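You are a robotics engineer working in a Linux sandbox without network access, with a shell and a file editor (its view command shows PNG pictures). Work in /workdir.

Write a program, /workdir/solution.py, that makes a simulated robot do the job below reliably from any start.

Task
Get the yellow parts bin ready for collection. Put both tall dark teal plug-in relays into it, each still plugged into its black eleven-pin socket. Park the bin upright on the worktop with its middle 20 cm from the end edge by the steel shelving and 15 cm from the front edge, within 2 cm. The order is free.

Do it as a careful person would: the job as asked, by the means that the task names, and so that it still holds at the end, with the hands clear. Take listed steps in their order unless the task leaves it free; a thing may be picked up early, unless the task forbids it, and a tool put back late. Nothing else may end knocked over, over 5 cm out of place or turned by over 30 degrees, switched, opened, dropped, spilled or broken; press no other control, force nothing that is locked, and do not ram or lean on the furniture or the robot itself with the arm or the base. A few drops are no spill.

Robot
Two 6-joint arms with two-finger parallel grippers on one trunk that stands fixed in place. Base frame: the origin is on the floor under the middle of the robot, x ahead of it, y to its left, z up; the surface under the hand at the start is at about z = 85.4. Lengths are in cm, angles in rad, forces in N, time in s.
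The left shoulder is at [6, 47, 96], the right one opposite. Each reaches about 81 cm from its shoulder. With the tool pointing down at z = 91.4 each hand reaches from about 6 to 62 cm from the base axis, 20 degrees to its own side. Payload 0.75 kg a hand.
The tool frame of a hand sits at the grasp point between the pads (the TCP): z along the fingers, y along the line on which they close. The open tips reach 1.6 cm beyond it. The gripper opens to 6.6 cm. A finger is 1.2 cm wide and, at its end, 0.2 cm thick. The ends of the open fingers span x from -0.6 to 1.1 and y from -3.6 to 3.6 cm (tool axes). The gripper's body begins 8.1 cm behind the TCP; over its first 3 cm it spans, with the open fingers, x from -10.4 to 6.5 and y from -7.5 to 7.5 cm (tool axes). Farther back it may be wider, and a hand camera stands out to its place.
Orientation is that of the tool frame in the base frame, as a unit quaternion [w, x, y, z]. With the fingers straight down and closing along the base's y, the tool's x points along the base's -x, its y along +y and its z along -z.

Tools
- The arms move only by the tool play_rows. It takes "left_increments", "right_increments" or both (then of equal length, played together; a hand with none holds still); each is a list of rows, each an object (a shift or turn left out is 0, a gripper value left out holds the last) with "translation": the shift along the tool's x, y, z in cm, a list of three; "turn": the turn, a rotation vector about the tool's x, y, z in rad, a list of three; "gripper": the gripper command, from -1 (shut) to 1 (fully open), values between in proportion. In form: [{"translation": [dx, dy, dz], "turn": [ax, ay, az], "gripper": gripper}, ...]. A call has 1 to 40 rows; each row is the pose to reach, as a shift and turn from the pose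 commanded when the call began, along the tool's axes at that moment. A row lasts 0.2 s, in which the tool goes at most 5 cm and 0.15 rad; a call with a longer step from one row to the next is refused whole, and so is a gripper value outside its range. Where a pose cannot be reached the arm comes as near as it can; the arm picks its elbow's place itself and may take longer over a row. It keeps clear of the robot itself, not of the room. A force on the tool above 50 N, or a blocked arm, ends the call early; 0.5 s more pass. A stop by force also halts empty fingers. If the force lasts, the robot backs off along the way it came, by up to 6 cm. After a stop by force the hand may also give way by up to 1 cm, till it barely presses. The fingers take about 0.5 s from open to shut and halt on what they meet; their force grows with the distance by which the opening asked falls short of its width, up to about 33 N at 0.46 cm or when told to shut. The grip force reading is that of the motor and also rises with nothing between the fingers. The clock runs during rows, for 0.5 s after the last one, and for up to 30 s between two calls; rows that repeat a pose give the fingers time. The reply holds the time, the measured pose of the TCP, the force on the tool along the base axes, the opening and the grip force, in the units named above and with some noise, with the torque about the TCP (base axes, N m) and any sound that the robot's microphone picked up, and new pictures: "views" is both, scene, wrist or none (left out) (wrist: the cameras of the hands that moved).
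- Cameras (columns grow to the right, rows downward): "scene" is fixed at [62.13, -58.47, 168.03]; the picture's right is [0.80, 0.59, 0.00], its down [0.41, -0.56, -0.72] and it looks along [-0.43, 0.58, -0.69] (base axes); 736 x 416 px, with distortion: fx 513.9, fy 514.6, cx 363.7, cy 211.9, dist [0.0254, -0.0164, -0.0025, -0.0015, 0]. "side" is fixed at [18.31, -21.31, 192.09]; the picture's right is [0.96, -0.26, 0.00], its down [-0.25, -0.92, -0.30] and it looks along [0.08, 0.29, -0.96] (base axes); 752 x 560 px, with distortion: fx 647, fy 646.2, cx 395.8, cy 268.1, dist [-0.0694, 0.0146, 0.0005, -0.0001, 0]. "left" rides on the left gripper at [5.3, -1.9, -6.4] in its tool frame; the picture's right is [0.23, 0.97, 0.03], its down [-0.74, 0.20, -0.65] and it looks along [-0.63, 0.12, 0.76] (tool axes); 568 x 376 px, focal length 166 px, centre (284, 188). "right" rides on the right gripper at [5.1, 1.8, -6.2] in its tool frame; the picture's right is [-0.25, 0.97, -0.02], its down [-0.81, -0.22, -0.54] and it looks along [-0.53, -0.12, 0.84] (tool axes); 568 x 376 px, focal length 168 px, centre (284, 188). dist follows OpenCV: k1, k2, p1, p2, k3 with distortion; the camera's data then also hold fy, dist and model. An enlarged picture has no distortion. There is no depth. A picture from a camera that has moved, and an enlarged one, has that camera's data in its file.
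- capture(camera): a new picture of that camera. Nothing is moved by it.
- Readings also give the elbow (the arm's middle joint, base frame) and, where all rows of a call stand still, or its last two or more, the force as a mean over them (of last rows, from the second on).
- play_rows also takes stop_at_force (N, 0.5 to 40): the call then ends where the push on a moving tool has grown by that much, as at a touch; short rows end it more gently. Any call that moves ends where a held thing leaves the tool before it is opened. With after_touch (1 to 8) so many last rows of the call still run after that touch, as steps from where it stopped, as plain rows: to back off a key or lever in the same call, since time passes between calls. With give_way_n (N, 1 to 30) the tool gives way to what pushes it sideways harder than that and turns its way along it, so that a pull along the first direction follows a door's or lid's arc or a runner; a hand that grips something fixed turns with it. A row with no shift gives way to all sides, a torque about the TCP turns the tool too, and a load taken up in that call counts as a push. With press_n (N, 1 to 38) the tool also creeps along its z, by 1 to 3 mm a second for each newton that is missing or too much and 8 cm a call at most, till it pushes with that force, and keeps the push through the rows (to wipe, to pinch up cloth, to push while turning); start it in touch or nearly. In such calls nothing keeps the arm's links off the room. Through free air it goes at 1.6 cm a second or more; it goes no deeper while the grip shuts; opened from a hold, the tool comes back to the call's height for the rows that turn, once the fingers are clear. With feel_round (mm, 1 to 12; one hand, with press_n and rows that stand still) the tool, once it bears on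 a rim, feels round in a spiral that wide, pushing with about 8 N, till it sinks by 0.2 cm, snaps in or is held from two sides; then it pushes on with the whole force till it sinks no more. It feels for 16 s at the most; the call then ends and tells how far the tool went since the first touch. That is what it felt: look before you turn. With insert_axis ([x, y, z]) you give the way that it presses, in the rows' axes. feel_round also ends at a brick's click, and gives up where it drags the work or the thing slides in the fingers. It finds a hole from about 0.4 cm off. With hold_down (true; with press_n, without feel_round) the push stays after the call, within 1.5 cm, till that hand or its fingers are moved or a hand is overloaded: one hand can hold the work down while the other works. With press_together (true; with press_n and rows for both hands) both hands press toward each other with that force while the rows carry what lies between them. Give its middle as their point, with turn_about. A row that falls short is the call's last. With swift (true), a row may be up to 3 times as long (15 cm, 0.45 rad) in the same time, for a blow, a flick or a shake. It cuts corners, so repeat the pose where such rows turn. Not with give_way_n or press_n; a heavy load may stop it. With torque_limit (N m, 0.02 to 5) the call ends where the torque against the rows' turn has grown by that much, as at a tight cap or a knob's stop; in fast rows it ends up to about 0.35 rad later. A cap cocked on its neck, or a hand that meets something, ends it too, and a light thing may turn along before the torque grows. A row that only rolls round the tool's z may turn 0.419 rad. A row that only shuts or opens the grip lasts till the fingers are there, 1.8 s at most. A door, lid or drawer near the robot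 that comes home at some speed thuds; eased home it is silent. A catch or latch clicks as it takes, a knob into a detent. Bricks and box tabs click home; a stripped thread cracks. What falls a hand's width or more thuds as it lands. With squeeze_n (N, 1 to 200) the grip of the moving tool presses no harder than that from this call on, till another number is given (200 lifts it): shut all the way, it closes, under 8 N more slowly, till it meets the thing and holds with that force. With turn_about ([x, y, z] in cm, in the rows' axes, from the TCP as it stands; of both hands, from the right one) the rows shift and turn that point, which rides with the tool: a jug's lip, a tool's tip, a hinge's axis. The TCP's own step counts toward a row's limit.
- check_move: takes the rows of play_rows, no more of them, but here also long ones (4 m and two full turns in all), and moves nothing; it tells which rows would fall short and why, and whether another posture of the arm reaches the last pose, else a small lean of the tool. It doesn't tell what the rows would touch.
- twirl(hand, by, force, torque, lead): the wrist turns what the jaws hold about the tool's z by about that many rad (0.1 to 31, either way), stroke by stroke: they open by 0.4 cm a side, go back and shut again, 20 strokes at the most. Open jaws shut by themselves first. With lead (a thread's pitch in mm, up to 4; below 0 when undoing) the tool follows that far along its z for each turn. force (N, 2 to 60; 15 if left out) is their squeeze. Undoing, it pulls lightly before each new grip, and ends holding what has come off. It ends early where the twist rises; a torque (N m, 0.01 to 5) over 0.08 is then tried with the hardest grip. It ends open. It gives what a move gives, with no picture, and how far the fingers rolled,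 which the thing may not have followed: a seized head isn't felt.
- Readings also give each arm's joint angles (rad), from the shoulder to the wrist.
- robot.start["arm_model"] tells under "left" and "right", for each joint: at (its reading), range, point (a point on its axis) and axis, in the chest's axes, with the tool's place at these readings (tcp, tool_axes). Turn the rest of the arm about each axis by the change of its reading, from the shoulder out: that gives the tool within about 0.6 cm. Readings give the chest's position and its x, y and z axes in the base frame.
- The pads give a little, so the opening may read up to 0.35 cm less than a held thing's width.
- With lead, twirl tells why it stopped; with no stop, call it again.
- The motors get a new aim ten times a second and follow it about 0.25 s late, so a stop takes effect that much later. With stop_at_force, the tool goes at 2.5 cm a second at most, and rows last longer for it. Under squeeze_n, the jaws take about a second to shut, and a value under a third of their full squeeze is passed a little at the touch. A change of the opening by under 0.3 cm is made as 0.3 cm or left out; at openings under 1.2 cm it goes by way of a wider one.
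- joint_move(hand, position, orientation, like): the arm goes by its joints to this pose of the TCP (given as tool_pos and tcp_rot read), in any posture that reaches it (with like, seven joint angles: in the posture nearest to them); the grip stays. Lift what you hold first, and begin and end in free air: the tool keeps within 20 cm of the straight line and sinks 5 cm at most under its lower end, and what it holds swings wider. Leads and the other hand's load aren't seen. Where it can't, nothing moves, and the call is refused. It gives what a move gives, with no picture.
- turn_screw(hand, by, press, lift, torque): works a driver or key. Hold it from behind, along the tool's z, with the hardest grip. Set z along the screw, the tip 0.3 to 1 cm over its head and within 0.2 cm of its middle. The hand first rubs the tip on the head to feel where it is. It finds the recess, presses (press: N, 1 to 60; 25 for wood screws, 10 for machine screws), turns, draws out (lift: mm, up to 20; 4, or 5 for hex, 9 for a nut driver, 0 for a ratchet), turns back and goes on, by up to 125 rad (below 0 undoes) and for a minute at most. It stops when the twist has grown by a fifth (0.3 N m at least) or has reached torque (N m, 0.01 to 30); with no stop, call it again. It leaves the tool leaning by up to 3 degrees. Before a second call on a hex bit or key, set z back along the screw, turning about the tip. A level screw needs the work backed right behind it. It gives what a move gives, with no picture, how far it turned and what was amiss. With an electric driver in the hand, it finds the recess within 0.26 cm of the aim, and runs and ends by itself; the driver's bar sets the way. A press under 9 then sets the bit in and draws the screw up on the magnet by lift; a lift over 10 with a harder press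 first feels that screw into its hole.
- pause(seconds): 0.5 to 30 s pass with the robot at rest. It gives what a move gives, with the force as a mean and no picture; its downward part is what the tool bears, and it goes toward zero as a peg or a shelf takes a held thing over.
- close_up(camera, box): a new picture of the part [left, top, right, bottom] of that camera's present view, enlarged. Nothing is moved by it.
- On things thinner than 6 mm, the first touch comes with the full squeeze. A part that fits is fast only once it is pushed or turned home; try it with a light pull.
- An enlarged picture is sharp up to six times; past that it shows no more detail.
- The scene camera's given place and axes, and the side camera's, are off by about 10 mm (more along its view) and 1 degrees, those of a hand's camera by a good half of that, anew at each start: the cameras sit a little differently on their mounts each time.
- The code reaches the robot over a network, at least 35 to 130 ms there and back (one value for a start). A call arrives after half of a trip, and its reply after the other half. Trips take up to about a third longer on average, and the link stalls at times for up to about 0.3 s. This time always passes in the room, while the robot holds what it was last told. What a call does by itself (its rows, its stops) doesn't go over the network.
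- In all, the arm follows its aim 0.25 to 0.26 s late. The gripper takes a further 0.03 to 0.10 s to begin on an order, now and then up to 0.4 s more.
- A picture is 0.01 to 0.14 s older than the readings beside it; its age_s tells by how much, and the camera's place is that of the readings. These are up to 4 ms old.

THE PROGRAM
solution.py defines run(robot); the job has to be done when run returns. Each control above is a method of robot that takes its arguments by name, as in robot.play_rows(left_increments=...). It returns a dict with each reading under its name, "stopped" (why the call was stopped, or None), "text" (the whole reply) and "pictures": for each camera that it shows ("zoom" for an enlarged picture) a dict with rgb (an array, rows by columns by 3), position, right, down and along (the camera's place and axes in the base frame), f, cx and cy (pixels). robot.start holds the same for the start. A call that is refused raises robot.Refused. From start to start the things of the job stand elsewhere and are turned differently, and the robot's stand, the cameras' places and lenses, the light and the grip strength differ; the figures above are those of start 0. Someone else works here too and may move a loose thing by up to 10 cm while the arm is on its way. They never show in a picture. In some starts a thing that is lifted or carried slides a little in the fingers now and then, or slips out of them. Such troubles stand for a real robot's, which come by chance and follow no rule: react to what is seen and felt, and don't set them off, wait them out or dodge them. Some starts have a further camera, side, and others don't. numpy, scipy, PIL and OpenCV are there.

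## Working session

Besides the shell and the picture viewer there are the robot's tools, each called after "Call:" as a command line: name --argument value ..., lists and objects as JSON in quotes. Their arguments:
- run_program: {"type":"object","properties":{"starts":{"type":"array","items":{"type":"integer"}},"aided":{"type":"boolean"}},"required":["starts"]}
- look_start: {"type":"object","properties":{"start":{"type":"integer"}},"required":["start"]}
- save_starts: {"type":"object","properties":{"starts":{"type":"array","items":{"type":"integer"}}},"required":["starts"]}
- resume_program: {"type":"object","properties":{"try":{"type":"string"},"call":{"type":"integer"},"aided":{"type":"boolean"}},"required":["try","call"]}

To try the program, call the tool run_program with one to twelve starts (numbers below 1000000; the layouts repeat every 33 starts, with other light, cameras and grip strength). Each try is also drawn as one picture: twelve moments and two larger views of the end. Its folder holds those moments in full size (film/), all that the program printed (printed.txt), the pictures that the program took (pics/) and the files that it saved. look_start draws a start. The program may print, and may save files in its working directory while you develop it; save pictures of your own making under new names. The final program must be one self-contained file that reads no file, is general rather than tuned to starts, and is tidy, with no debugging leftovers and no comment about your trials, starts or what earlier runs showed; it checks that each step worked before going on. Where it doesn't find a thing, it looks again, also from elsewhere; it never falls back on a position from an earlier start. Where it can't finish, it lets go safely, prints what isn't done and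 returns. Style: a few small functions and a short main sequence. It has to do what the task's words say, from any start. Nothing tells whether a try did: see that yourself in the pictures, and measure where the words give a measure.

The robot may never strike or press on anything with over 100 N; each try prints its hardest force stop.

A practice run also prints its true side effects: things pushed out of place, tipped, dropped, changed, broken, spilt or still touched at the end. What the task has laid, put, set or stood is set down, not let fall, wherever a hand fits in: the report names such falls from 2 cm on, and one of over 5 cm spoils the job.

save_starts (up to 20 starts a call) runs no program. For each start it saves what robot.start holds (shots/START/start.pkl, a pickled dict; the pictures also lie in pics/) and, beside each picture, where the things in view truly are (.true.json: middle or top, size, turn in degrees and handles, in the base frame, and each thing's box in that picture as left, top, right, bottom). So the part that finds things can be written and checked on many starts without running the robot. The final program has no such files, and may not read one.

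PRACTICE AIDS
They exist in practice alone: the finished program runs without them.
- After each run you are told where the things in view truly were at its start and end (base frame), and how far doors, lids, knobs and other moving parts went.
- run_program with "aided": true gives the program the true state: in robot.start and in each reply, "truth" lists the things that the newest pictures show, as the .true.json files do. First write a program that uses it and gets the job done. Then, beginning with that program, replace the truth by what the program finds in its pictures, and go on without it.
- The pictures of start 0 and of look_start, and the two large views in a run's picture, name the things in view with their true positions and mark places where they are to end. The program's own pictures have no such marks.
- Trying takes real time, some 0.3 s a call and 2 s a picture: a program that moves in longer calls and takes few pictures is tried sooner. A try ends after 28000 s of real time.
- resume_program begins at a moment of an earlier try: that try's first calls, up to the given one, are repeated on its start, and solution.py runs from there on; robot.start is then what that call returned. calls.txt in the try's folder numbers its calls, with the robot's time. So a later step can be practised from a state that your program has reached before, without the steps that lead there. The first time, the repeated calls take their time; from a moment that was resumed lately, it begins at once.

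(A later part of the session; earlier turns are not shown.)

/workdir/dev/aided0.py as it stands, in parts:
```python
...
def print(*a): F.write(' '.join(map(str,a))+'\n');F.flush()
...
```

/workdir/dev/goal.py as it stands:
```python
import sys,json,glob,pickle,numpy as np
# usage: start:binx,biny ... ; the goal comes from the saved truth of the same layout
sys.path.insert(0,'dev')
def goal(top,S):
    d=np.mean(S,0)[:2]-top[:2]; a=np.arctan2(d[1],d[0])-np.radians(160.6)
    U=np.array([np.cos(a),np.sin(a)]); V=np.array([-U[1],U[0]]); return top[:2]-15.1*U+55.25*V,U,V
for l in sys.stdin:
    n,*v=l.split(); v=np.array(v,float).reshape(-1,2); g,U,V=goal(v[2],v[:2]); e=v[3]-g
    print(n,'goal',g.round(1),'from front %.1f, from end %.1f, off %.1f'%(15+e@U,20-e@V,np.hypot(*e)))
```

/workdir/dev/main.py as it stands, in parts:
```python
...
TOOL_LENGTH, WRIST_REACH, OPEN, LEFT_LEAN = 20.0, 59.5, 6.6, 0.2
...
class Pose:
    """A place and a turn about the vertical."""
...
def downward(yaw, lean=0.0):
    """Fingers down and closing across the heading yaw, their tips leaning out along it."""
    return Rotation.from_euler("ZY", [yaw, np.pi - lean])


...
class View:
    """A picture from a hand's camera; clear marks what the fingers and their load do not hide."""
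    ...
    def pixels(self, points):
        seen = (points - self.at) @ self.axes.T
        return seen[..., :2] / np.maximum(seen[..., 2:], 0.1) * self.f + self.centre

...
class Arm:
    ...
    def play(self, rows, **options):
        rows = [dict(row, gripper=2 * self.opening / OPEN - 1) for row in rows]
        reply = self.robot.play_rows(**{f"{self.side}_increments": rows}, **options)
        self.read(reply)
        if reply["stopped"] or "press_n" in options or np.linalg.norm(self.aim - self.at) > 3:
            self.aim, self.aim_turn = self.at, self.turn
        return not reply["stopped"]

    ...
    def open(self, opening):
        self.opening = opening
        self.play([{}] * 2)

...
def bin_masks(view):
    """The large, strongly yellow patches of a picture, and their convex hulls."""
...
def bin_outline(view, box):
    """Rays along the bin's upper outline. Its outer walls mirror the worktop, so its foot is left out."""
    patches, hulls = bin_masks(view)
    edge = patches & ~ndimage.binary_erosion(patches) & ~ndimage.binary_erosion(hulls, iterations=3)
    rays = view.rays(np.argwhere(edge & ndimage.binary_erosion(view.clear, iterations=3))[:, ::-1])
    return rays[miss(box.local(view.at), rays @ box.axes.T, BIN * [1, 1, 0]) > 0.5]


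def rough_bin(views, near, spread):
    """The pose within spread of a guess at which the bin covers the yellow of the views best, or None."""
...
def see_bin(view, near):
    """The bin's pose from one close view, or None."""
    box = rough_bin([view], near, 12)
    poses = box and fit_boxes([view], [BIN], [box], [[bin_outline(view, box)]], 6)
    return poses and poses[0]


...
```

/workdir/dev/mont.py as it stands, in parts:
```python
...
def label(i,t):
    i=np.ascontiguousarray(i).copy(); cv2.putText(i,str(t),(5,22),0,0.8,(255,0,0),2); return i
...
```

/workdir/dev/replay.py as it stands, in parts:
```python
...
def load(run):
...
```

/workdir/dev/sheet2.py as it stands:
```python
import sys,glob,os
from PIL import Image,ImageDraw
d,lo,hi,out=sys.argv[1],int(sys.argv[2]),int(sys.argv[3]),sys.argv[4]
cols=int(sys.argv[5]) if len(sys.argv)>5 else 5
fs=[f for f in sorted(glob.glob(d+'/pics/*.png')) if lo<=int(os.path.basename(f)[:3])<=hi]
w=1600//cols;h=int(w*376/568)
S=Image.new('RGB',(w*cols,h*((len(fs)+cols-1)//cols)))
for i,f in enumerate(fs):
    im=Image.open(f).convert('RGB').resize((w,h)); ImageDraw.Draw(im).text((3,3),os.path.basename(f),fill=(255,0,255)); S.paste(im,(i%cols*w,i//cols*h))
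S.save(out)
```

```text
truly, at the end (base frame, cm): eleven-pin relay socket middle [45.1, 26.7, 85.8], turned 5.0 degrees; parts bin middle [40.5, 26.5, 90.5], turned -85.0 degrees; eleven-pin relay socket middle [36.3, 26.0, 85.8], turned 4.0 degrees; relay test button middle [36.8, 25.9, 92.9], slid to -0.0 (shut 0.0, open 0.2); 0.1-30 s delay dial middle [44.8, -39.5, 96.8], turned to 0.0 degrees (shut -135.0, open 135.0); 10-180 s delay dial middle [37.0, -40.6, 89.5], turned to -0.0 degrees (shut -135.0, open 135.0); overload relay middle [37.8, -30.4, 87.5], turned -84.0 degrees; timer release catch middle [42.8, -39.8, 93.3], turned to -0.0 degrees (shut 0.0, open 16.0); teal plug-in relay middle [36.3, 25.9, 89.2], turned 4.0 degrees; pneumatic timer middle [44.8, -39.5, 93.9], turned -80.0 degrees; overload stop button middle [45.0, -27.5, 90.8], slid to -0.0 (shut 0.0, open 0.2); pneumatic timer middle [37.0, -40.6, 86.7], turned -78.0 degrees; timer release catch middle [35.0, -41.1, 86.1], turned to -0.0 degrees (shut 0.0, open 16.0); relay test button middle [45.6, 26.8, 92.9], slid to -0.0 (shut 0.0, open 0.2); teal plug-in relay middle [45.1, 26.7, 89.2], turned 5.0 degrees; overload relay middle [45.0, -29.1, 87.5], turned -82.0 degrees
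truly, parts that move: relay test button slides from 0 (shut) to 2 (open) mm: -0 at the start, -0 to -0 on the way, -0 at the end; relay armature slides from 0 (shut) to 2 (open) mm: -0 at the start, -0 to -0 on the way, -0 at the end; 0.1-30 s delay dial turns from -135 (shut) to 135 (open) degrees: 0 at the start, 0 to 0 on the way, 0 at the end; 10-180 s delay dial turns from -135 (shut) to 135 (open) degrees: -0 at the start, -0 to -0 on the way, -0 at the end; timer release catch turns from 0 (shut) to 16 (open) degrees: -0 at the start, -0 to -0 on the way, -0 at the end; timer release catch turns from 0 (shut) to 16 (open) degrees: -0 at the start, -0 to -0 on the way, -0 at the end; overload stop button slides from 0 (shut) to 2 (open) mm: -0 at the start, -0 to -0 on the way, -0 at the end; overload reset button slides from 0 (shut) to 2 (open) mm: -0 at the start, -0 to -0 on the way, -0 at the end

start 16518: the program ran to its end; ended at 258 s after 167 calls; force stops 0; side effects: none; picture: runs/024_start16518/film.png
truly, at the start (base frame, cm): eleven-pin relay socket middle [28.3, -25.4, 87.2], turned -91.0 degrees; parts bin middle [45.6, -4.7, 92.2], turned -90.0 degrees; eleven-pin relay socket middle [28.2, -29.6, 87.2], turned -91.0 degrees; sorting worktop top [50.7, -35.5, 86.0], turned -90.0 degrees; relay test button middle [28.3, -25.9, 94.2], slid to -0.0 (shut 0.0, open 0.2); relay test button middle [28.2, -30.1, 94.2], slid to -0.0 (shut 0.0, open 0.2); teal plug-in relay middle [28.3, -25.4, 90.5], turned -91.0 degrees; teal plug-in relay middle [28.2, -29.6, 90.5], turned -91.0 degrees; eight-pin relay socket middle [27.8, -20.5, 87.2], turned -87.0 degrees; relay armature middle [35.7, -23.3, 87.5], slid to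 -0.0 (shut 0.0, open 0.2); relay armature middle [35.6, -19.7, 87.0], slid to -0.0 (shut 0.0, open 0.2); relay armature middle [36.0, -16.3, 87.0], slid to -0.0 (shut 0.0, open 0.2); eight-pin relay middle [38.3, -23.3, 87.7], turned -90.0 degrees; miniature relay middle [37.0, -19.5, 87.0], turned -90.0 degrees; miniature relay middle [37.4, -16.3, 87.0], turned -96.0 degrees; relay armature middle [36.3, -27.0, 87.5], slid to -0.0 (shut 0.0, open 0.2)
truly, at the end (base frame, cm): eleven-pin relay socket middle [39.6, 19.2, 87.6], turned -4.0 degrees; parts bin middle [35.0, 19.7, 92.2], turned -92.0 degrees; eleven-pin relay socket middle [30.1, 19.4, 87.6], turned -4.0 degrees; sorting worktop top [50.7, -35.5, 86.0], turned -90.0 degrees; overload stop button middle [35.4, -34.6, 92.6], slid to -0.0 (shut 0.0, open 0.2); 0.1-30 s delay dial middle [34.1, -46.5, 98.5], turned to 0.0 degrees (shut -135.0, open 135.0); overload relay middle [28.0, -36.9, 89.3], turned -90.0 degrees; relay test button middle [30.6, 19.4, 94.6], slid to -0.0 (shut 0.0, open 0.2); timer release catch middle [32.1, -46.7, 95.1], turned to -0.0 degrees (shut 0.0, open 16.0); 10-180 s delay dial middle [25.1, -44.4, 91.3], turned to -0.0 degrees (shut -135.0, open 135.0); pneumatic timer middle [34.1, -46.5, 95.6], turned -85.0 degrees; overload relay middle [35.2, -36.2, 89.3], turned -87.0 degrees; teal plug-in relay middle [30.1, 19.4, 90.9], turned -4.0 degrees; eight-pin relay socket middle [27.8, -20.5, 87.2], turned -87.0 degrees; pneumatic timer middle [25.1, -44.4, 88.4], turned -84.0 degrees; relay armature middle [36.1, -30.7, 87.5], slid to -0.0 (shut 0.0, open 0.2)
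truly, parts that move: relay test button slides from 0 (shut) to 2 (open) mm: -0 at the start, -0 to -0 on the way, -0 at the end; relay armature slides from 0 (shut) to 2 (open) mm: -0 at the start, -0 to -0 on the way, -0 at the end; 0.1-30 s delay dial turns from -135 (shut) to 135 (open) degrees: 0 at the start, 0 to 0 on the way, 0 at the end; timer release catch turns from 0 (shut) to 16 (open) degrees: -0 at the start, -0 to -0 on the way, -0 at the end; 10-180 s delay dial turns from -135 (shut) to 135 (open) degrees: -0 at the start, -0 to -0 on the way, -0 at the end; overload stop button slides from 0 (shut) to 2 (open) mm: -0 at the start, -0 to -0 on the way, -0 at the end; overload reset button slides from 0 (shut) to 2 (open) mm: -0 at the start, -0 to -0 on the way, -0 at the end; right screw box flap turns from 0 (shut) to 112 (open) degrees: 112 at the start, 112 to 112 on the way, 112 at the end

start 16523: the program ran to its end; ended at 239 s after 162 calls; force stops 0; side effects: none; picture: runs/024_start16523/film.png
truly, at the start (base frame, cm): eleven-pin relay socket middle [32.4, -17.8, 86.8], turned -93.0 degrees; parts bin middle [42.0, 15.7, 91.9], turned -93.0 degrees; eleven-pin relay socket middle [32.2, -21.9, 86.8], turned -93.0 degrees; sorting worktop top [54.4, -28.8, 85.6], turned -93.0 degrees; 0.1-30 s delay dial middle [37.4, -39.1, 98.2], turned to 0.0 degrees (shut -135.0, open 135.0); pneumatic timer middle [37.4, -39.1, 95.3], turned -88.0 degrees; timer release catch middle [35.3, -39.2, 94.8], turned to -0.0 degrees (shut 0.0, open 16.0); front carton flap middle [41.0, -53.0, 93.7], turned to 128.0 degrees (shut 0.0, open 128.0); 10-180 s delay dial middle [28.0, -38.9, 91.0], turned to -0.0 degrees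 (shut -135.0, open 135.0); label flap middle [34.4, -56.8, 91.8], turned to -0.0 degrees (shut 0.0, open 100.0); contact block plunger middle [28.0, -53.8, 89.3], slid to -0.0 (shut 0.0, open 0.3); auxiliary contact block middle [27.9, -46.2, 87.5], turned -89.0 degrees; safety transformer middle [36.8, -49.3, 88.7], turned -94.0 degrees; pneumatic timer middle [28.0, -38.9, 88.1], turned -99.0 degrees; control relay middle [37.2, -39.1, 89.3], turned -88.0 degrees; contact carrier middle [45.3, -52.9, 92.3], slid to -0.0 (shut 0.0, open 0.4)
truly, at the end (base frame, cm): eleven-pin relay socket middle [46.7, 27.9, 87.2], turned -2.0 degrees; parts bin middle [41.5, 28.1, 91.9], turned -93.0 degrees; eleven-pin relay socket middle [37.4, 28.8, 87.2], turned -1.0 degrees; sorting worktop top [54.4, -28.8, 85.6], turned -93.0 degrees; 0.1-30 s delay dial middle [37.4, -39.1, 98.2], turned to 0.0 degrees (shut -135.0, open 135.0); timer release catch middle [35.3, -39.2, 94.8], turned to -0.0 degrees (shut 0.0, open 16.0); pneumatic timer middle [37.4, -39.1, 95.3], turned -88.0 degrees; 10-180 s delay dial middle [28.0, -38.9, 91.0], turned to -0.0 degrees (shut -135.0, open 135.0); overload relay middle [31.6, -29.2, 88.9], turned -92.0 degrees; pneumatic timer middle [28.0, -38.9, 88.1], turned -99.0 degrees; timer release catch middle [26.0, -38.5, 87.5], turned to -0.0 degrees (shut 0.0, open 16.0); relay test button middle [37.9, 28.9, 94.3], slid to -0.0 (shut 0.0, open 0.2); overload relay middle [38.9, -28.8, 88.9], turned -90.0 degrees; control relay middle [37.2, -39.1, 89.3], turned -88.0 degrees; auxiliary contact block middle [27.9, -46.2, 87.5], turned -89.0 degrees; teal plug-in relay middle [37.4, 28.8, 90.6], turned -1.0 degrees
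truly, parts that move: 0.1-30 s delay dial turns from -135 (shut) to 135 (open) degrees: 0 at the start, 0 to 0 on the way, 0 at the end; timer release catch turns from 0 (shut) to 16 (open) degrees: -0 at the start, -0 to -0 on the way, -0 at the end; front carton flap turns from 0 (shut) to 128 (open) degrees: 128 at the start, 128 to 128 on the way, 128 at the end; 10-180 s delay dial turns from -135 (shut) to 135 (open) degrees: -0 at the start, -0 to -0 on the way, -0 at the end; label flap turns from 0 (shut) to 100 (open) degrees: -0 at the start, -0 to -0 on the way, -0 at the end; contact block plunger slides from 0 (shut) to 3 (open) mm: -0 at the start, -0 to -0 on the way, -0 at the end; contact carrier slides from 0 (shut) to 4 (open) mm: -0 at the start, -0 to -0 on the way, -0 at the end; relay test button slides from 0 (shut) to 2 (open) mm: -0 at the start, -0 to -0 on the way, -0 at the end

start 16526: the program ran to its end; ended at 273 s after 187 calls; force stops 0; side effects: none; picture: runs/024_start16526/film.png
truly, at the start (base frame, cm): eleven-pin relay socket middle [31.0, -16.5, 86.8], turned -94.0 degrees; parts bin middle [43.6, 11.4, 91.9], turned -94.0 degrees; eleven-pin relay socket middle [30.7, -20.6, 86.8], turned -94.0 degrees; sorting worktop top [52.7, -28.0, 85.6], turned -94.0 degrees; relay test button middle [31.0, -17.0, 93.9], slid to -0.0 (shut 0.0, open 0.2); relay test button middle [30.6, -21.1, 93.9], slid to -0.0 (shut 0.0, open 0.2); teal plug-in relay middle [31.0, -16.5, 90.2], turned -94.0 degrees; teal plug-in relay middle [30.7, -20.6, 90.2], turned -94.0 degrees; eight-pin relay socket middle [30.9, -11.5, 86.8], turned -90.0 degrees; relay armature middle [38.5, -14.9, 87.2], slid to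 -0.0 (shut 0.0, open 0.2); eight-pin relay middle [41.2, -15.0, 87.4], turned -94.0 degrees; miniature relay middle [40.1, -11.1, 86.7], turned -94.0 degrees; miniature relay middle [40.7, -7.9, 86.7], turned -100.0 degrees; relay armature middle [38.9, -18.6, 87.2], slid to -0.0 (shut 0.0, open 0.2); eleven-pin relay middle [41.5, -18.7, 87.4], turned -92.0 degrees; overload relay middle [30.0, -27.9, 88.9], turned -93.0 degrees
truly, at the end (base frame, cm): eleven-pin relay socket middle [46.5, 27.3, 87.2], turned -9.0 degrees; parts bin middle [41.2, 28.3, 91.9], turned -95.0 degrees; eleven-pin relay socket middle [37.4, 28.2, 87.2], turned -10.0 degrees; sorting worktop top [52.7, -28.0, 85.6], turned -94.0 degrees; 0.1-30 s delay dial middle [35.5, -37.9, 98.2], turned to 0.0 degrees (shut -135.0, open 135.0); timer release catch middle [33.4, -37.9, 94.8], turned to -0.0 degrees (shut 0.0, open 16.0); pneumatic timer middle [35.5, -37.9, 95.3], turned -89.0 degrees; 10-180 s delay dial middle [26.2, -34.7, 91.0], turned to -0.0 degrees (shut -135.0, open 135.0); pneumatic timer middle [26.2, -34.7, 88.1], turned -104.0 degrees; overload relay middle [30.0, -27.9, 88.9], turned -93.0 degrees; timer release catch middle [24.2, -34.2, 87.5], turned to -0.0 degrees (shut 0.0, open 16.0); control relay middle [35.4, -37.9, 89.3], turned -89.0 degrees; overload relay middle [37.3, -27.6, 88.9], turned -91.0 degrees; relay test button middle [37.8, 28.0, 94.3], slid to -0.0 (shut 0.0, open 0.2); auxiliary contact block middle [26.6, -44.1, 87.5], turned -92.0 degrees; contact block catch middle [24.6, -44.1, 86.4], turned to -0.0 degrees (shut 0.0, open 16.0)
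truly, parts that move: relay test button slides from 0 (shut) to 2 (open) mm: -0 at the start, -0 to -0 on the way, -0 at the end; relay armature slides from 0 (shut) to 2 (open) mm: -0 at the start, -0 to -0 on the way, -0 at the end; 0.1-30 s delay dial turns from -135 (shut) to 135 (open) degrees: 0 at the start, 0 to 0 on the way, 0 at the end; timer release catch turns from 0 (shut) to 16 (open) degrees: -0 at the start, -0 to -0 on the way, -0 at the end; 10-180 s delay dial turns from -135 (shut) to 135 (open) degrees: -0 at the start, -0 to -0 on the way, -0 at the end; timer release catch turns from 0 (shut) to 16 (open) degrees: -0 at the start, -0 to -0 on the way, -0 at the end; overload reset button slides from 0 (shut) to 2 (open) mm: -0 at the start, -0 to -0 on the way, -0 at the end; overload stop button slides from 0 (shut) to 2 (open) mm: -0 at the start, -0 to -0 on the way, -0 at the end

start 16528: the program ran to its end; ended at 296 s after 192 calls; force stops 0; side effects: none; picture: runs/024_start16528/film.png
truly, at the start (base frame, cm): eleven-pin relay socket middle [34.9, -13.7, 85.6], turned -95.0 degrees; parts bin middle [43.3, 18.9, 90.6], turned -95.0 degrees; eleven-pin relay socket middle [34.5, -17.8, 85.6], turned -95.0 degrees; sorting worktop top [56.5, -25.4, 84.4], turned -95.0 degrees; 0.1-30 s delay dial middle [39.1, -35.1, 96.9], turned to 0.0 degrees (shut -135.0, open 135.0); pneumatic timer middle [39.1, -35.1, 94.1], turned -90.0 degrees; timer release catch middle [37.0, -35.1, 93.5], turned to -0.0 degrees (shut 0.0, open 16.0); front carton flap middle [42.3, -49.1, 92.5], turned to 128.0 degrees (shut 0.0, open 128.0); label flap middle [35.6, -52.7, 90.5], turned to -0.0 degrees (shut 0.0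, open 100.0); contact block plunger middle [29.8, -44.2, 88.1], slid to -0.0 (shut 0.0, open 0.3); auxiliary contact block middle [29.3, -48.2, 86.3], turned -96.0 degrees; 10-180 s delay dial middle [30.1, -33.1, 89.7], turned to -0.0 degrees (shut -135.0, open 135.0); auxiliary contact block middle [29.9, -42.9, 86.3], turned -95.0 degrees; safety transformer middle [38.2, -45.3, 87.5], turned -96.0 degrees; contact carrier middle [46.6, -49.2, 91.1], slid to -0.0 (shut 0.0, open 0.4); bell transformer middle [36.9, -52.8, 87.4], turned -94.0 degrees
truly, at the end (base frame, cm): eleven-pin relay socket middle [50.6, 30.5, 86.0], turned -8.0 degrees; parts bin middle [45.4, 31.2, 90.6], turned -96.0 degrees; eleven-pin relay socket middle [41.5, 30.8, 86.0], turned -8.0 degrees; sorting worktop top [56.5, -25.4, 84.4], turned -95.0 degrees; 0.1-30 s delay dial middle [39.1, -35.1, 96.9], turned to 0.0 degrees (shut -135.0, open 135.0); timer release catch middle [37.0, -35.1, 93.5], turned to -0.0 degrees (shut 0.0, open 16.0); 10-180 s delay dial middle [30.1, -33.1, 89.7], turned to -0.0 degrees (shut -135.0, open 135.0); pneumatic timer middle [39.1, -35.1, 94.1], turned -90.0 degrees; relay test button middle [42.0, 30.8, 93.0], slid to -0.0 (shut 0.0, open 0.2); pneumatic timer middle [30.1, -33.1, 86.8], turned -116.0 degrees; timer release catch middle [28.2, -32.2, 86.3], turned to -0.0 degrees (shut 0.0, open 16.0); overload relay middle [33.7, -25.0, 87.7], turned -94.0 degrees; teal plug-in relay middle [41.5, 30.8, 89.3], turned -8.0 degrees; contact block plunger middle [29.8, -44.2, 88.1], slid to -0.0 (shut 0.0, open 0.3); control relay middle [39.0, -35.1, 88.1], turned -90.0 degrees; auxiliary contact block middle [29.9, -42.9, 86.3], turned -95.0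 degrees
truly, parts that move: 0.1-30 s delay dial turns from -135 (shut) to 135 (open) degrees: 0 at the start, 0 to 0 on the way, 0 at the end; timer release catch turns from 0 (shut) to 16 (open) degrees: -0 at the start, -0 to -0 on the way, -0 at the end; front carton flap turns from 0 (shut) to 128 (open) degrees: 128 at the start, 128 to 128 on the way, 128 at the end; label flap turns from 0 (shut) to 100 (open) degrees: -0 at the start, -0 to -0 on the way, -0 at the end; contact block plunger slides from 0 (shut) to 3 (open) mm: -0 at the start, -0 to -0 on the way, -0 at the end; 10-180 s delay dial turns from -135 (shut) to 135 (open) degrees: -0 at the start, -0 to -0 on the way, -0 at the end; contact carrier slides from 0 (shut) to 4 (open) mm: -0 at the start, -0 to -0 on the way, -0 at the end; timer release catch turns from 0 (shut) to 16 (open) degrees: -0 at the start, -0 to -0 on the way, -0 at the end

start 16531: the program ran to its end; ended at 262 s after 163 calls; force stops 0; side effects: none; picture: runs/024_start16531/film.png
truly, at the start (base frame, cm): eleven-pin relay socket middle [31.9, -27.7, 86.9], turned -86.0 degrees; parts bin middle [39.0, 3.2, 92.0], turned -86.0 degrees; eleven-pin relay socket middle [32.2, -31.9, 86.9], turned -86.0 degrees; sorting worktop top [55.0, -36.0, 85.7], turned -86.0 degrees; relay test button middle [32.0, -28.2, 94.0], slid to -0.0 (shut 0.0, open 0.2); relay test button middle [32.2, -32.4, 94.0], slid to -0.0 (shut 0.0, open 0.2); teal plug-in relay middle [31.9, -27.7, 90.3], turned -86.0 degrees; teal plug-in relay middle [32.2, -31.9, 90.3], turned -86.0 degrees; eight-pin relay socket middle [31.1, -22.8, 86.9], turned -82.0 degrees; relay armature middle [39.1, -25.0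, 87.2], slid to -0.0 (shut 0.0, open 0.2); miniature relay middle [40.3, -17.9, 86.8], turned -92.0 degrees; miniature relay middle [40.2, -21.1, 86.8], turned -86.0 degrees; eight-pin relay middle [41.8, -24.9, 87.4], turned -86.0 degrees; relay armature middle [40.0, -28.7, 87.2], slid to -0.0 (shut 0.0, open 0.2); eleven-pin relay middle [42.6, -28.4, 87.4], turned -84.0 degrees; relay armature middle [40.1, -32.4, 87.2], slid to -0.0 (shut 0.0, open 0.2)
truly, at the end (base frame, cm): eleven-pin relay socket middle [39.7, 19.0, 87.3], turned -1.0 degrees; parts bin middle [35.0, 18.5, 92.0], turned -87.0 degrees; eleven-pin relay socket middle [30.5, 18.1, 87.3], turned 0.0 degrees; sorting worktop top [55.0, -36.0, 85.7], turned -86.0 degrees; relay test button middle [31.0, 18.1, 94.3], slid to -0.0 (shut 0.0, open 0.2); teal plug-in relay middle [30.5, 18.1, 90.7], turned 0.0 degrees; overload relay middle [32.5, -39.2, 89.0], turned -85.0 degrees; eight-pin relay socket middle [31.1, -22.8, 86.9], turned -82.0 degrees; 0.1-30 s delay dial middle [39.4, -48.3, 98.3], turned to 0.0 degrees (shut -135.0, open 135.0); 10-180 s delay dial middle [30.8, -47.4, 91.0], turned to -0.0 degrees (shut -135.0, open 135.0); relay test button middle [40.2, 19.1, 94.4], slid to -0.0 (shut 0.0, open 0.2); timer release catch middle [37.4, -48.6, 94.8], turned to -0.0 degrees (shut 0.0, open 16.0); pneumatic timer middle [39.4, -48.3, 95.4], turned -81.0 degrees; overload relay middle [39.7, -37.9, 89.0], turned -83.0 degrees; relay armature middle [39.1, -25.0, 87.2], slid to -0.0 (shut 0.0, open 0.2); relay armature middle [40.0, -28.7, 87.2], slid to -0.0 (shut 0.0, open 0.2)
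truly, parts that move: relay test button slides from 0 (shut) to 2 (open) mm: -0 at the start, -0 to -0 on the way, -0 at the end; relay armature slides from 0 (shut) to 2 (open) mm: -0 at the start, -0 to -0 on the way, -0 at the end; 0.1-30 s delay dial turns from -135 (shut) to 135 (open) degrees: 0 at the start, 0 to 0 on the way, 0 at the end; 10-180 s delay dial turns from -135 (shut) to 135 (open) degrees: -0 at the start, -0 to -0 on the way, -0 at the end; timer release catch turns from 0 (shut) to 16 (open) degrees: -0 at the start, -0 to -0 on the way, -0 at the end; overload stop button slides from 0 (shut) to 2 (open) mm: -0 at the start, -0 to -0 on the way, -0 at the end; overload reset button slides from 0 (shut) to 2 (open) mm: -0 at the start, -0 to -0 on the way, -0 at the end
```

```bash
cd /workdir && python3 dev/goal.py <<'E' | awk '{printf "%s:%s ", $1, $NF}'
16500 32.4 -17.2 32.6 -21.4 55.4 -26 37.5 28.6
16503 31.5 -18.7 31.1 -22.8 53 -30.5 42.3 26.3
16506 33.4 -23.8 32.9 -27.9 54.9 -35.6 44 21.4
16509 37.6 -17.4 37.9 -21.5 61 -24.9 40.3 28.3
16511 31.1 -18.3 30.7 -22.5 52.9 -29.6 40.5 27.3
16514 37.1 -19 37.4 -23.2 60.3 -27.1 40.5 26.5
16518 28.3 -25.4 28.2 -29.6 50.7 -35.5 35 19.7
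16523 32.4 -17.8 32.2 -21.9 54.4 -28.8 41.5 28.1
16526 31 -16.5 30.7 -20.6 52.7 -28 41.2 28.3
16528 34.9 -13.7 34.5 -17.8 56.5 -25.4 45.4 31.2
16531 31.9 -27.7 32.2 -31.9 55 -36 35 18.5
E
echo; sed -n 17,50p runs/024_start16505/calls.txt | sed 's/play_rows/p/;s/capture/C/;s/ s / /' | tr '\n' ';'; python3 dev/sheet2.py runs/024_start16505 15 45 /tmp/a.png 5; for f in runs/024_start16505/pics/0[2-4]*.json; do python3 -c "
import json,sys;print(sys.argv[1][-14:],json.load(open(sys.argv[1]))['position'])" $f; done
```

```text
16500:0.3 16503:0.6 16506:0.8 16509:0.3 16511:1.0 16514:0.2 16518:0.8 16523:1.1 16526:0.3 16528:0.5 16531:1.0 
17 22.5 p;18 22.6 C;19 25.7 p;20 25.8 C;21 27.6 p;22 27.6 C;23 28.7 p;24 29.9 p;25 33.9 p;26 34.0 C;27 36.0 p;28 36.1 C;29 38.5 p;30 38.6 C;31 41.7 p;32 41.8 C;33 43.5 p;34 43.6 C;35 44.7 p;36 45.9 p;37 49.9 p;38 50.0 C;39 52.0 p;40 52.0 C;41 54.5 p;42 54.5 C;43 57.2 p;44 57.3 C;45 59.1 p;46 60.2 p;47 60.3 C;48 61.5 p;49 62.9 p;50 66.9 p;/021_left.json [27.2, 6.92, 118.71]
/024_left.json [40.1, 6.79, 113.55]
/026_left.json [41.68, 6.2, 104.15]
/031_left.json [29.48, 37.66, 117.62]
/033_left.json [28.12, 24.83, 118.06]
/035_left.json [27.19, 7.11, 118.38]
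/038_left.json [40.21, 6.82, 113.53]
/040_left.json [41.88, 6.17, 103.92]
/045_left.json [29.45, 37.68, 117.48]
/047_left.json [27.94, 24.77, 117.99]
/049_left.json [27.05, 7.04, 118.17]
```

View /tmp/a.png

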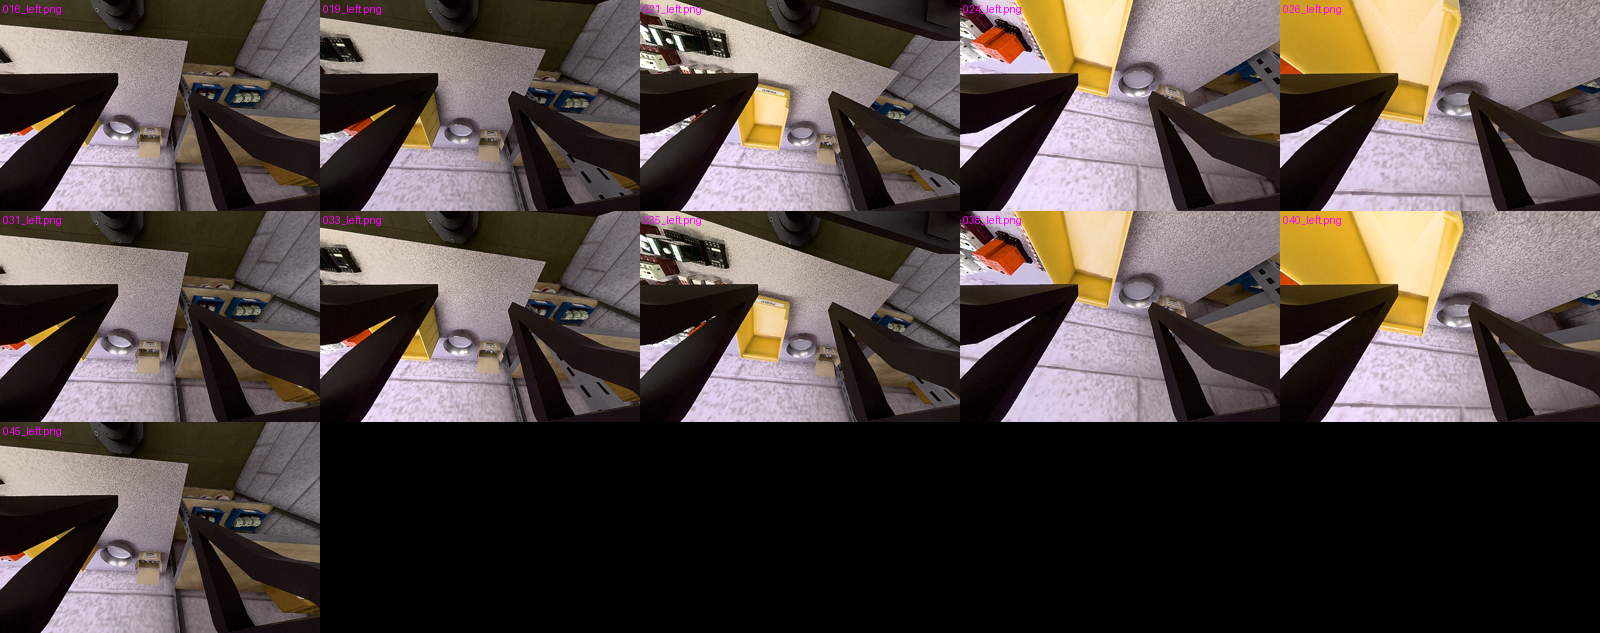

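```bash
cd /workdir && cat > dev/t51.py <<'E'
import sys,json,glob,numpy as np,cv2
sys.path.insert(0,'dev')
import main as M
from main import *
from PIL import Image
class A: pass
def views(run,nums,shift=(0,0,0)):
    j0=json.load(open(f'runs/{run}/pics/000_left.json')); R0=downward(0)
    ax0=R0.inv().apply(np.array([j0[k] for k in('right','down','along')]))
    out=[]
    for n in nums:
        j=json.load(open(f'runs/{run}/pics/{n:03d}_left.json')); j['rgb']=np.array(Image.open(f'runs/{run}/pics/{n:03d}_left.png').convert('RGB'))
        a=A(); a.turn=Rotation.align_vectors(np.array([j[k] for k in('right','down','along')]),ax0)[0]
        a.at=np.array(j['position'])-a.turn.apply([5.3,-1.9,-6.4]); a.camera_shift=np.array(shift,float); a.gap=a.opening=OPEN
        out.append(View(j,a))
    return out
f=lambda p: p and (p.at.round(1).tolist(),round(np.degrees(p.yaw)))
if __name__=='__main__':
    near=Pose([55.4,-0.5,85.1],np.radians(-4)); ims=[]
    ns=[int(p[-12:-9]) for p in sorted(glob.glob('runs/024_start16505/pics/*_left.png')) if json.load(open(p[:-3]+'json'))['position'][0]>36]
    for n,v in zip(ns,views('024_start16505',ns)):
        r=rough_bin([v],near,12); print(n,f(r),f(see_bin(v,near)))
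        if len(ims)<4:
            p,h=bin_masks(v); im=v.rgb.copy(); im[~h]*=0.4; im[h&~p]*=0.75; im=im.astype(np.uint8)
            for q in v.pixels(v.at+bin_outline(v,r or near)): cv2.circle(im,tuple(int(t) for t in q),1,(255,0,0),-1)
            ims.append(cv2.resize(im,(400,265)))
    Image.fromarray(np.hstack(ims)).save('/tmp/a.png')
    v=views('024_start16505',[26])[0]; print([v.rgb[y,x].round().tolist() for x,y in((100,50),(230,80),(270,60),(300,40),(230,190),(400,50))])
E
python3 dev/t51.py
```

```text
24 ([55.9, -1.0, 85.1], -4) ([55.4, -1.1, 85.1], -4)
26 None None
38 ([55.9, -1.0, 85.1], -4) ([55.4, -1.1, 85.1], -4)
40 None None
52 ([55.9, -1.0, 85.1], -4) ([55.4, -1.3, 85.1], -5)
55 None None
68 ([55.9, -1.0, 85.1], -6) ([55.7, -0.8, 85.1], -5)
70 None None
82 ([56.4, -1.0, 85.1], -4) ([55.6, -0.9, 85.1], -5)
84 None None
96 ([55.9, -1.0, 85.1], -4) ([55.4, -1.1, 85.1], -4)
98 None None
[[212.0, 161.0, 32.0], [250.0, 222.0, 179.0], [251.0, 220.0, 177.0], [238.0, 192.0, 79.0], [217.0, 165.0, 54.0], [177.0, 165.0, 168.0]]
```

View /tmp/a.png

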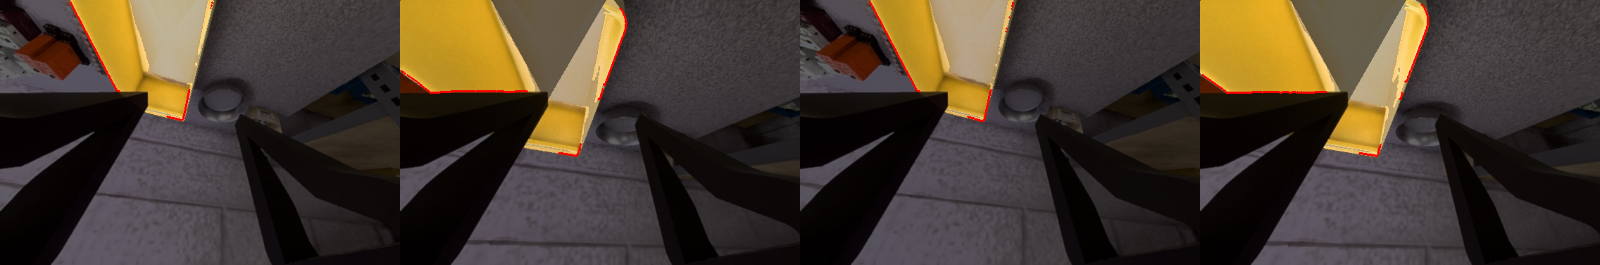

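```bash
cd /workdir && cat > dev/t52.py <<'E'
import sys,glob,numpy as np,cv2,pickle
sys.path.insert(0,'dev')
from main import *
from PIL import Image
from multiprocessing import Pool
class V: pass
def one(f):
    v=V(); v.rgb=cv2.GaussianBlur(np.asarray(Image.open(f).convert('RGB'),np.float32),(0,0),0.7)
    p,h=bin_masks(v); L,n=ndimage.label(p)
    if n<2: return None
    big=np.bincount(L[L>0]).argmax(); d=ndimage.distance_transform_edt(L!=big)
    return f,max(d[L==i].min() for i in range(1,n+1))
if __name__=='__main__':
    cv2.setNumThreads(1)
    fs=[f for f in sorted(glob.glob('runs/0[12]*/pics/*_left.png')) if '/000_' not in f and f>'runs/014']
    with Pool() as P: R=[r for r in P.map(one,fs,20) if r]
    print(len(fs),len(R),np.histogram([r[1] for r in R],[0,20,40,60,80,100,150,600])); pickle.dump(R,open('/tmp/R.pkl','wb'))
    R.sort(key=lambda r:-r[1]); sel=[R[i] for i in np.unique(np.geomspace(1,len(R)*0.5,22).astype(int)-1)][:18]; ims=[]
    for f,d in sel:
        v=V(); im=np.array(Image.open(f).convert('RGB')); v.rgb=cv2.GaussianBlur(im.astype(np.float32),(0,0),0.7); p,h=bin_masks(v)
        im[p&~ndimage.binary_erosion(p,iterations=3)]=(255,0,0); im=cv2.resize(im,(240,159),interpolation=cv2.INTER_AREA); cv2.putText(im,'%s %d'%(f.split('start')[1][:5],d),(2,12),0,0.45,(0,255,0)); ims.append(im)
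    ims+=[ims[0]*0]*(18-len(ims)); Image.fromarray(np.vstack([np.hstack(ims[i:i+6]) for i in(0,6,12)])).save('/tmp/a.png')
E
time python3 dev/t52.py
```

```text
2116 264 (array([110,  49,  50,  30,   7,  12,   6]), array([  0,  20,  40,  60,  80, 100, 150, 600]))
real	0m33.615s
user	0m58.577s
sys	0m5.621s
```

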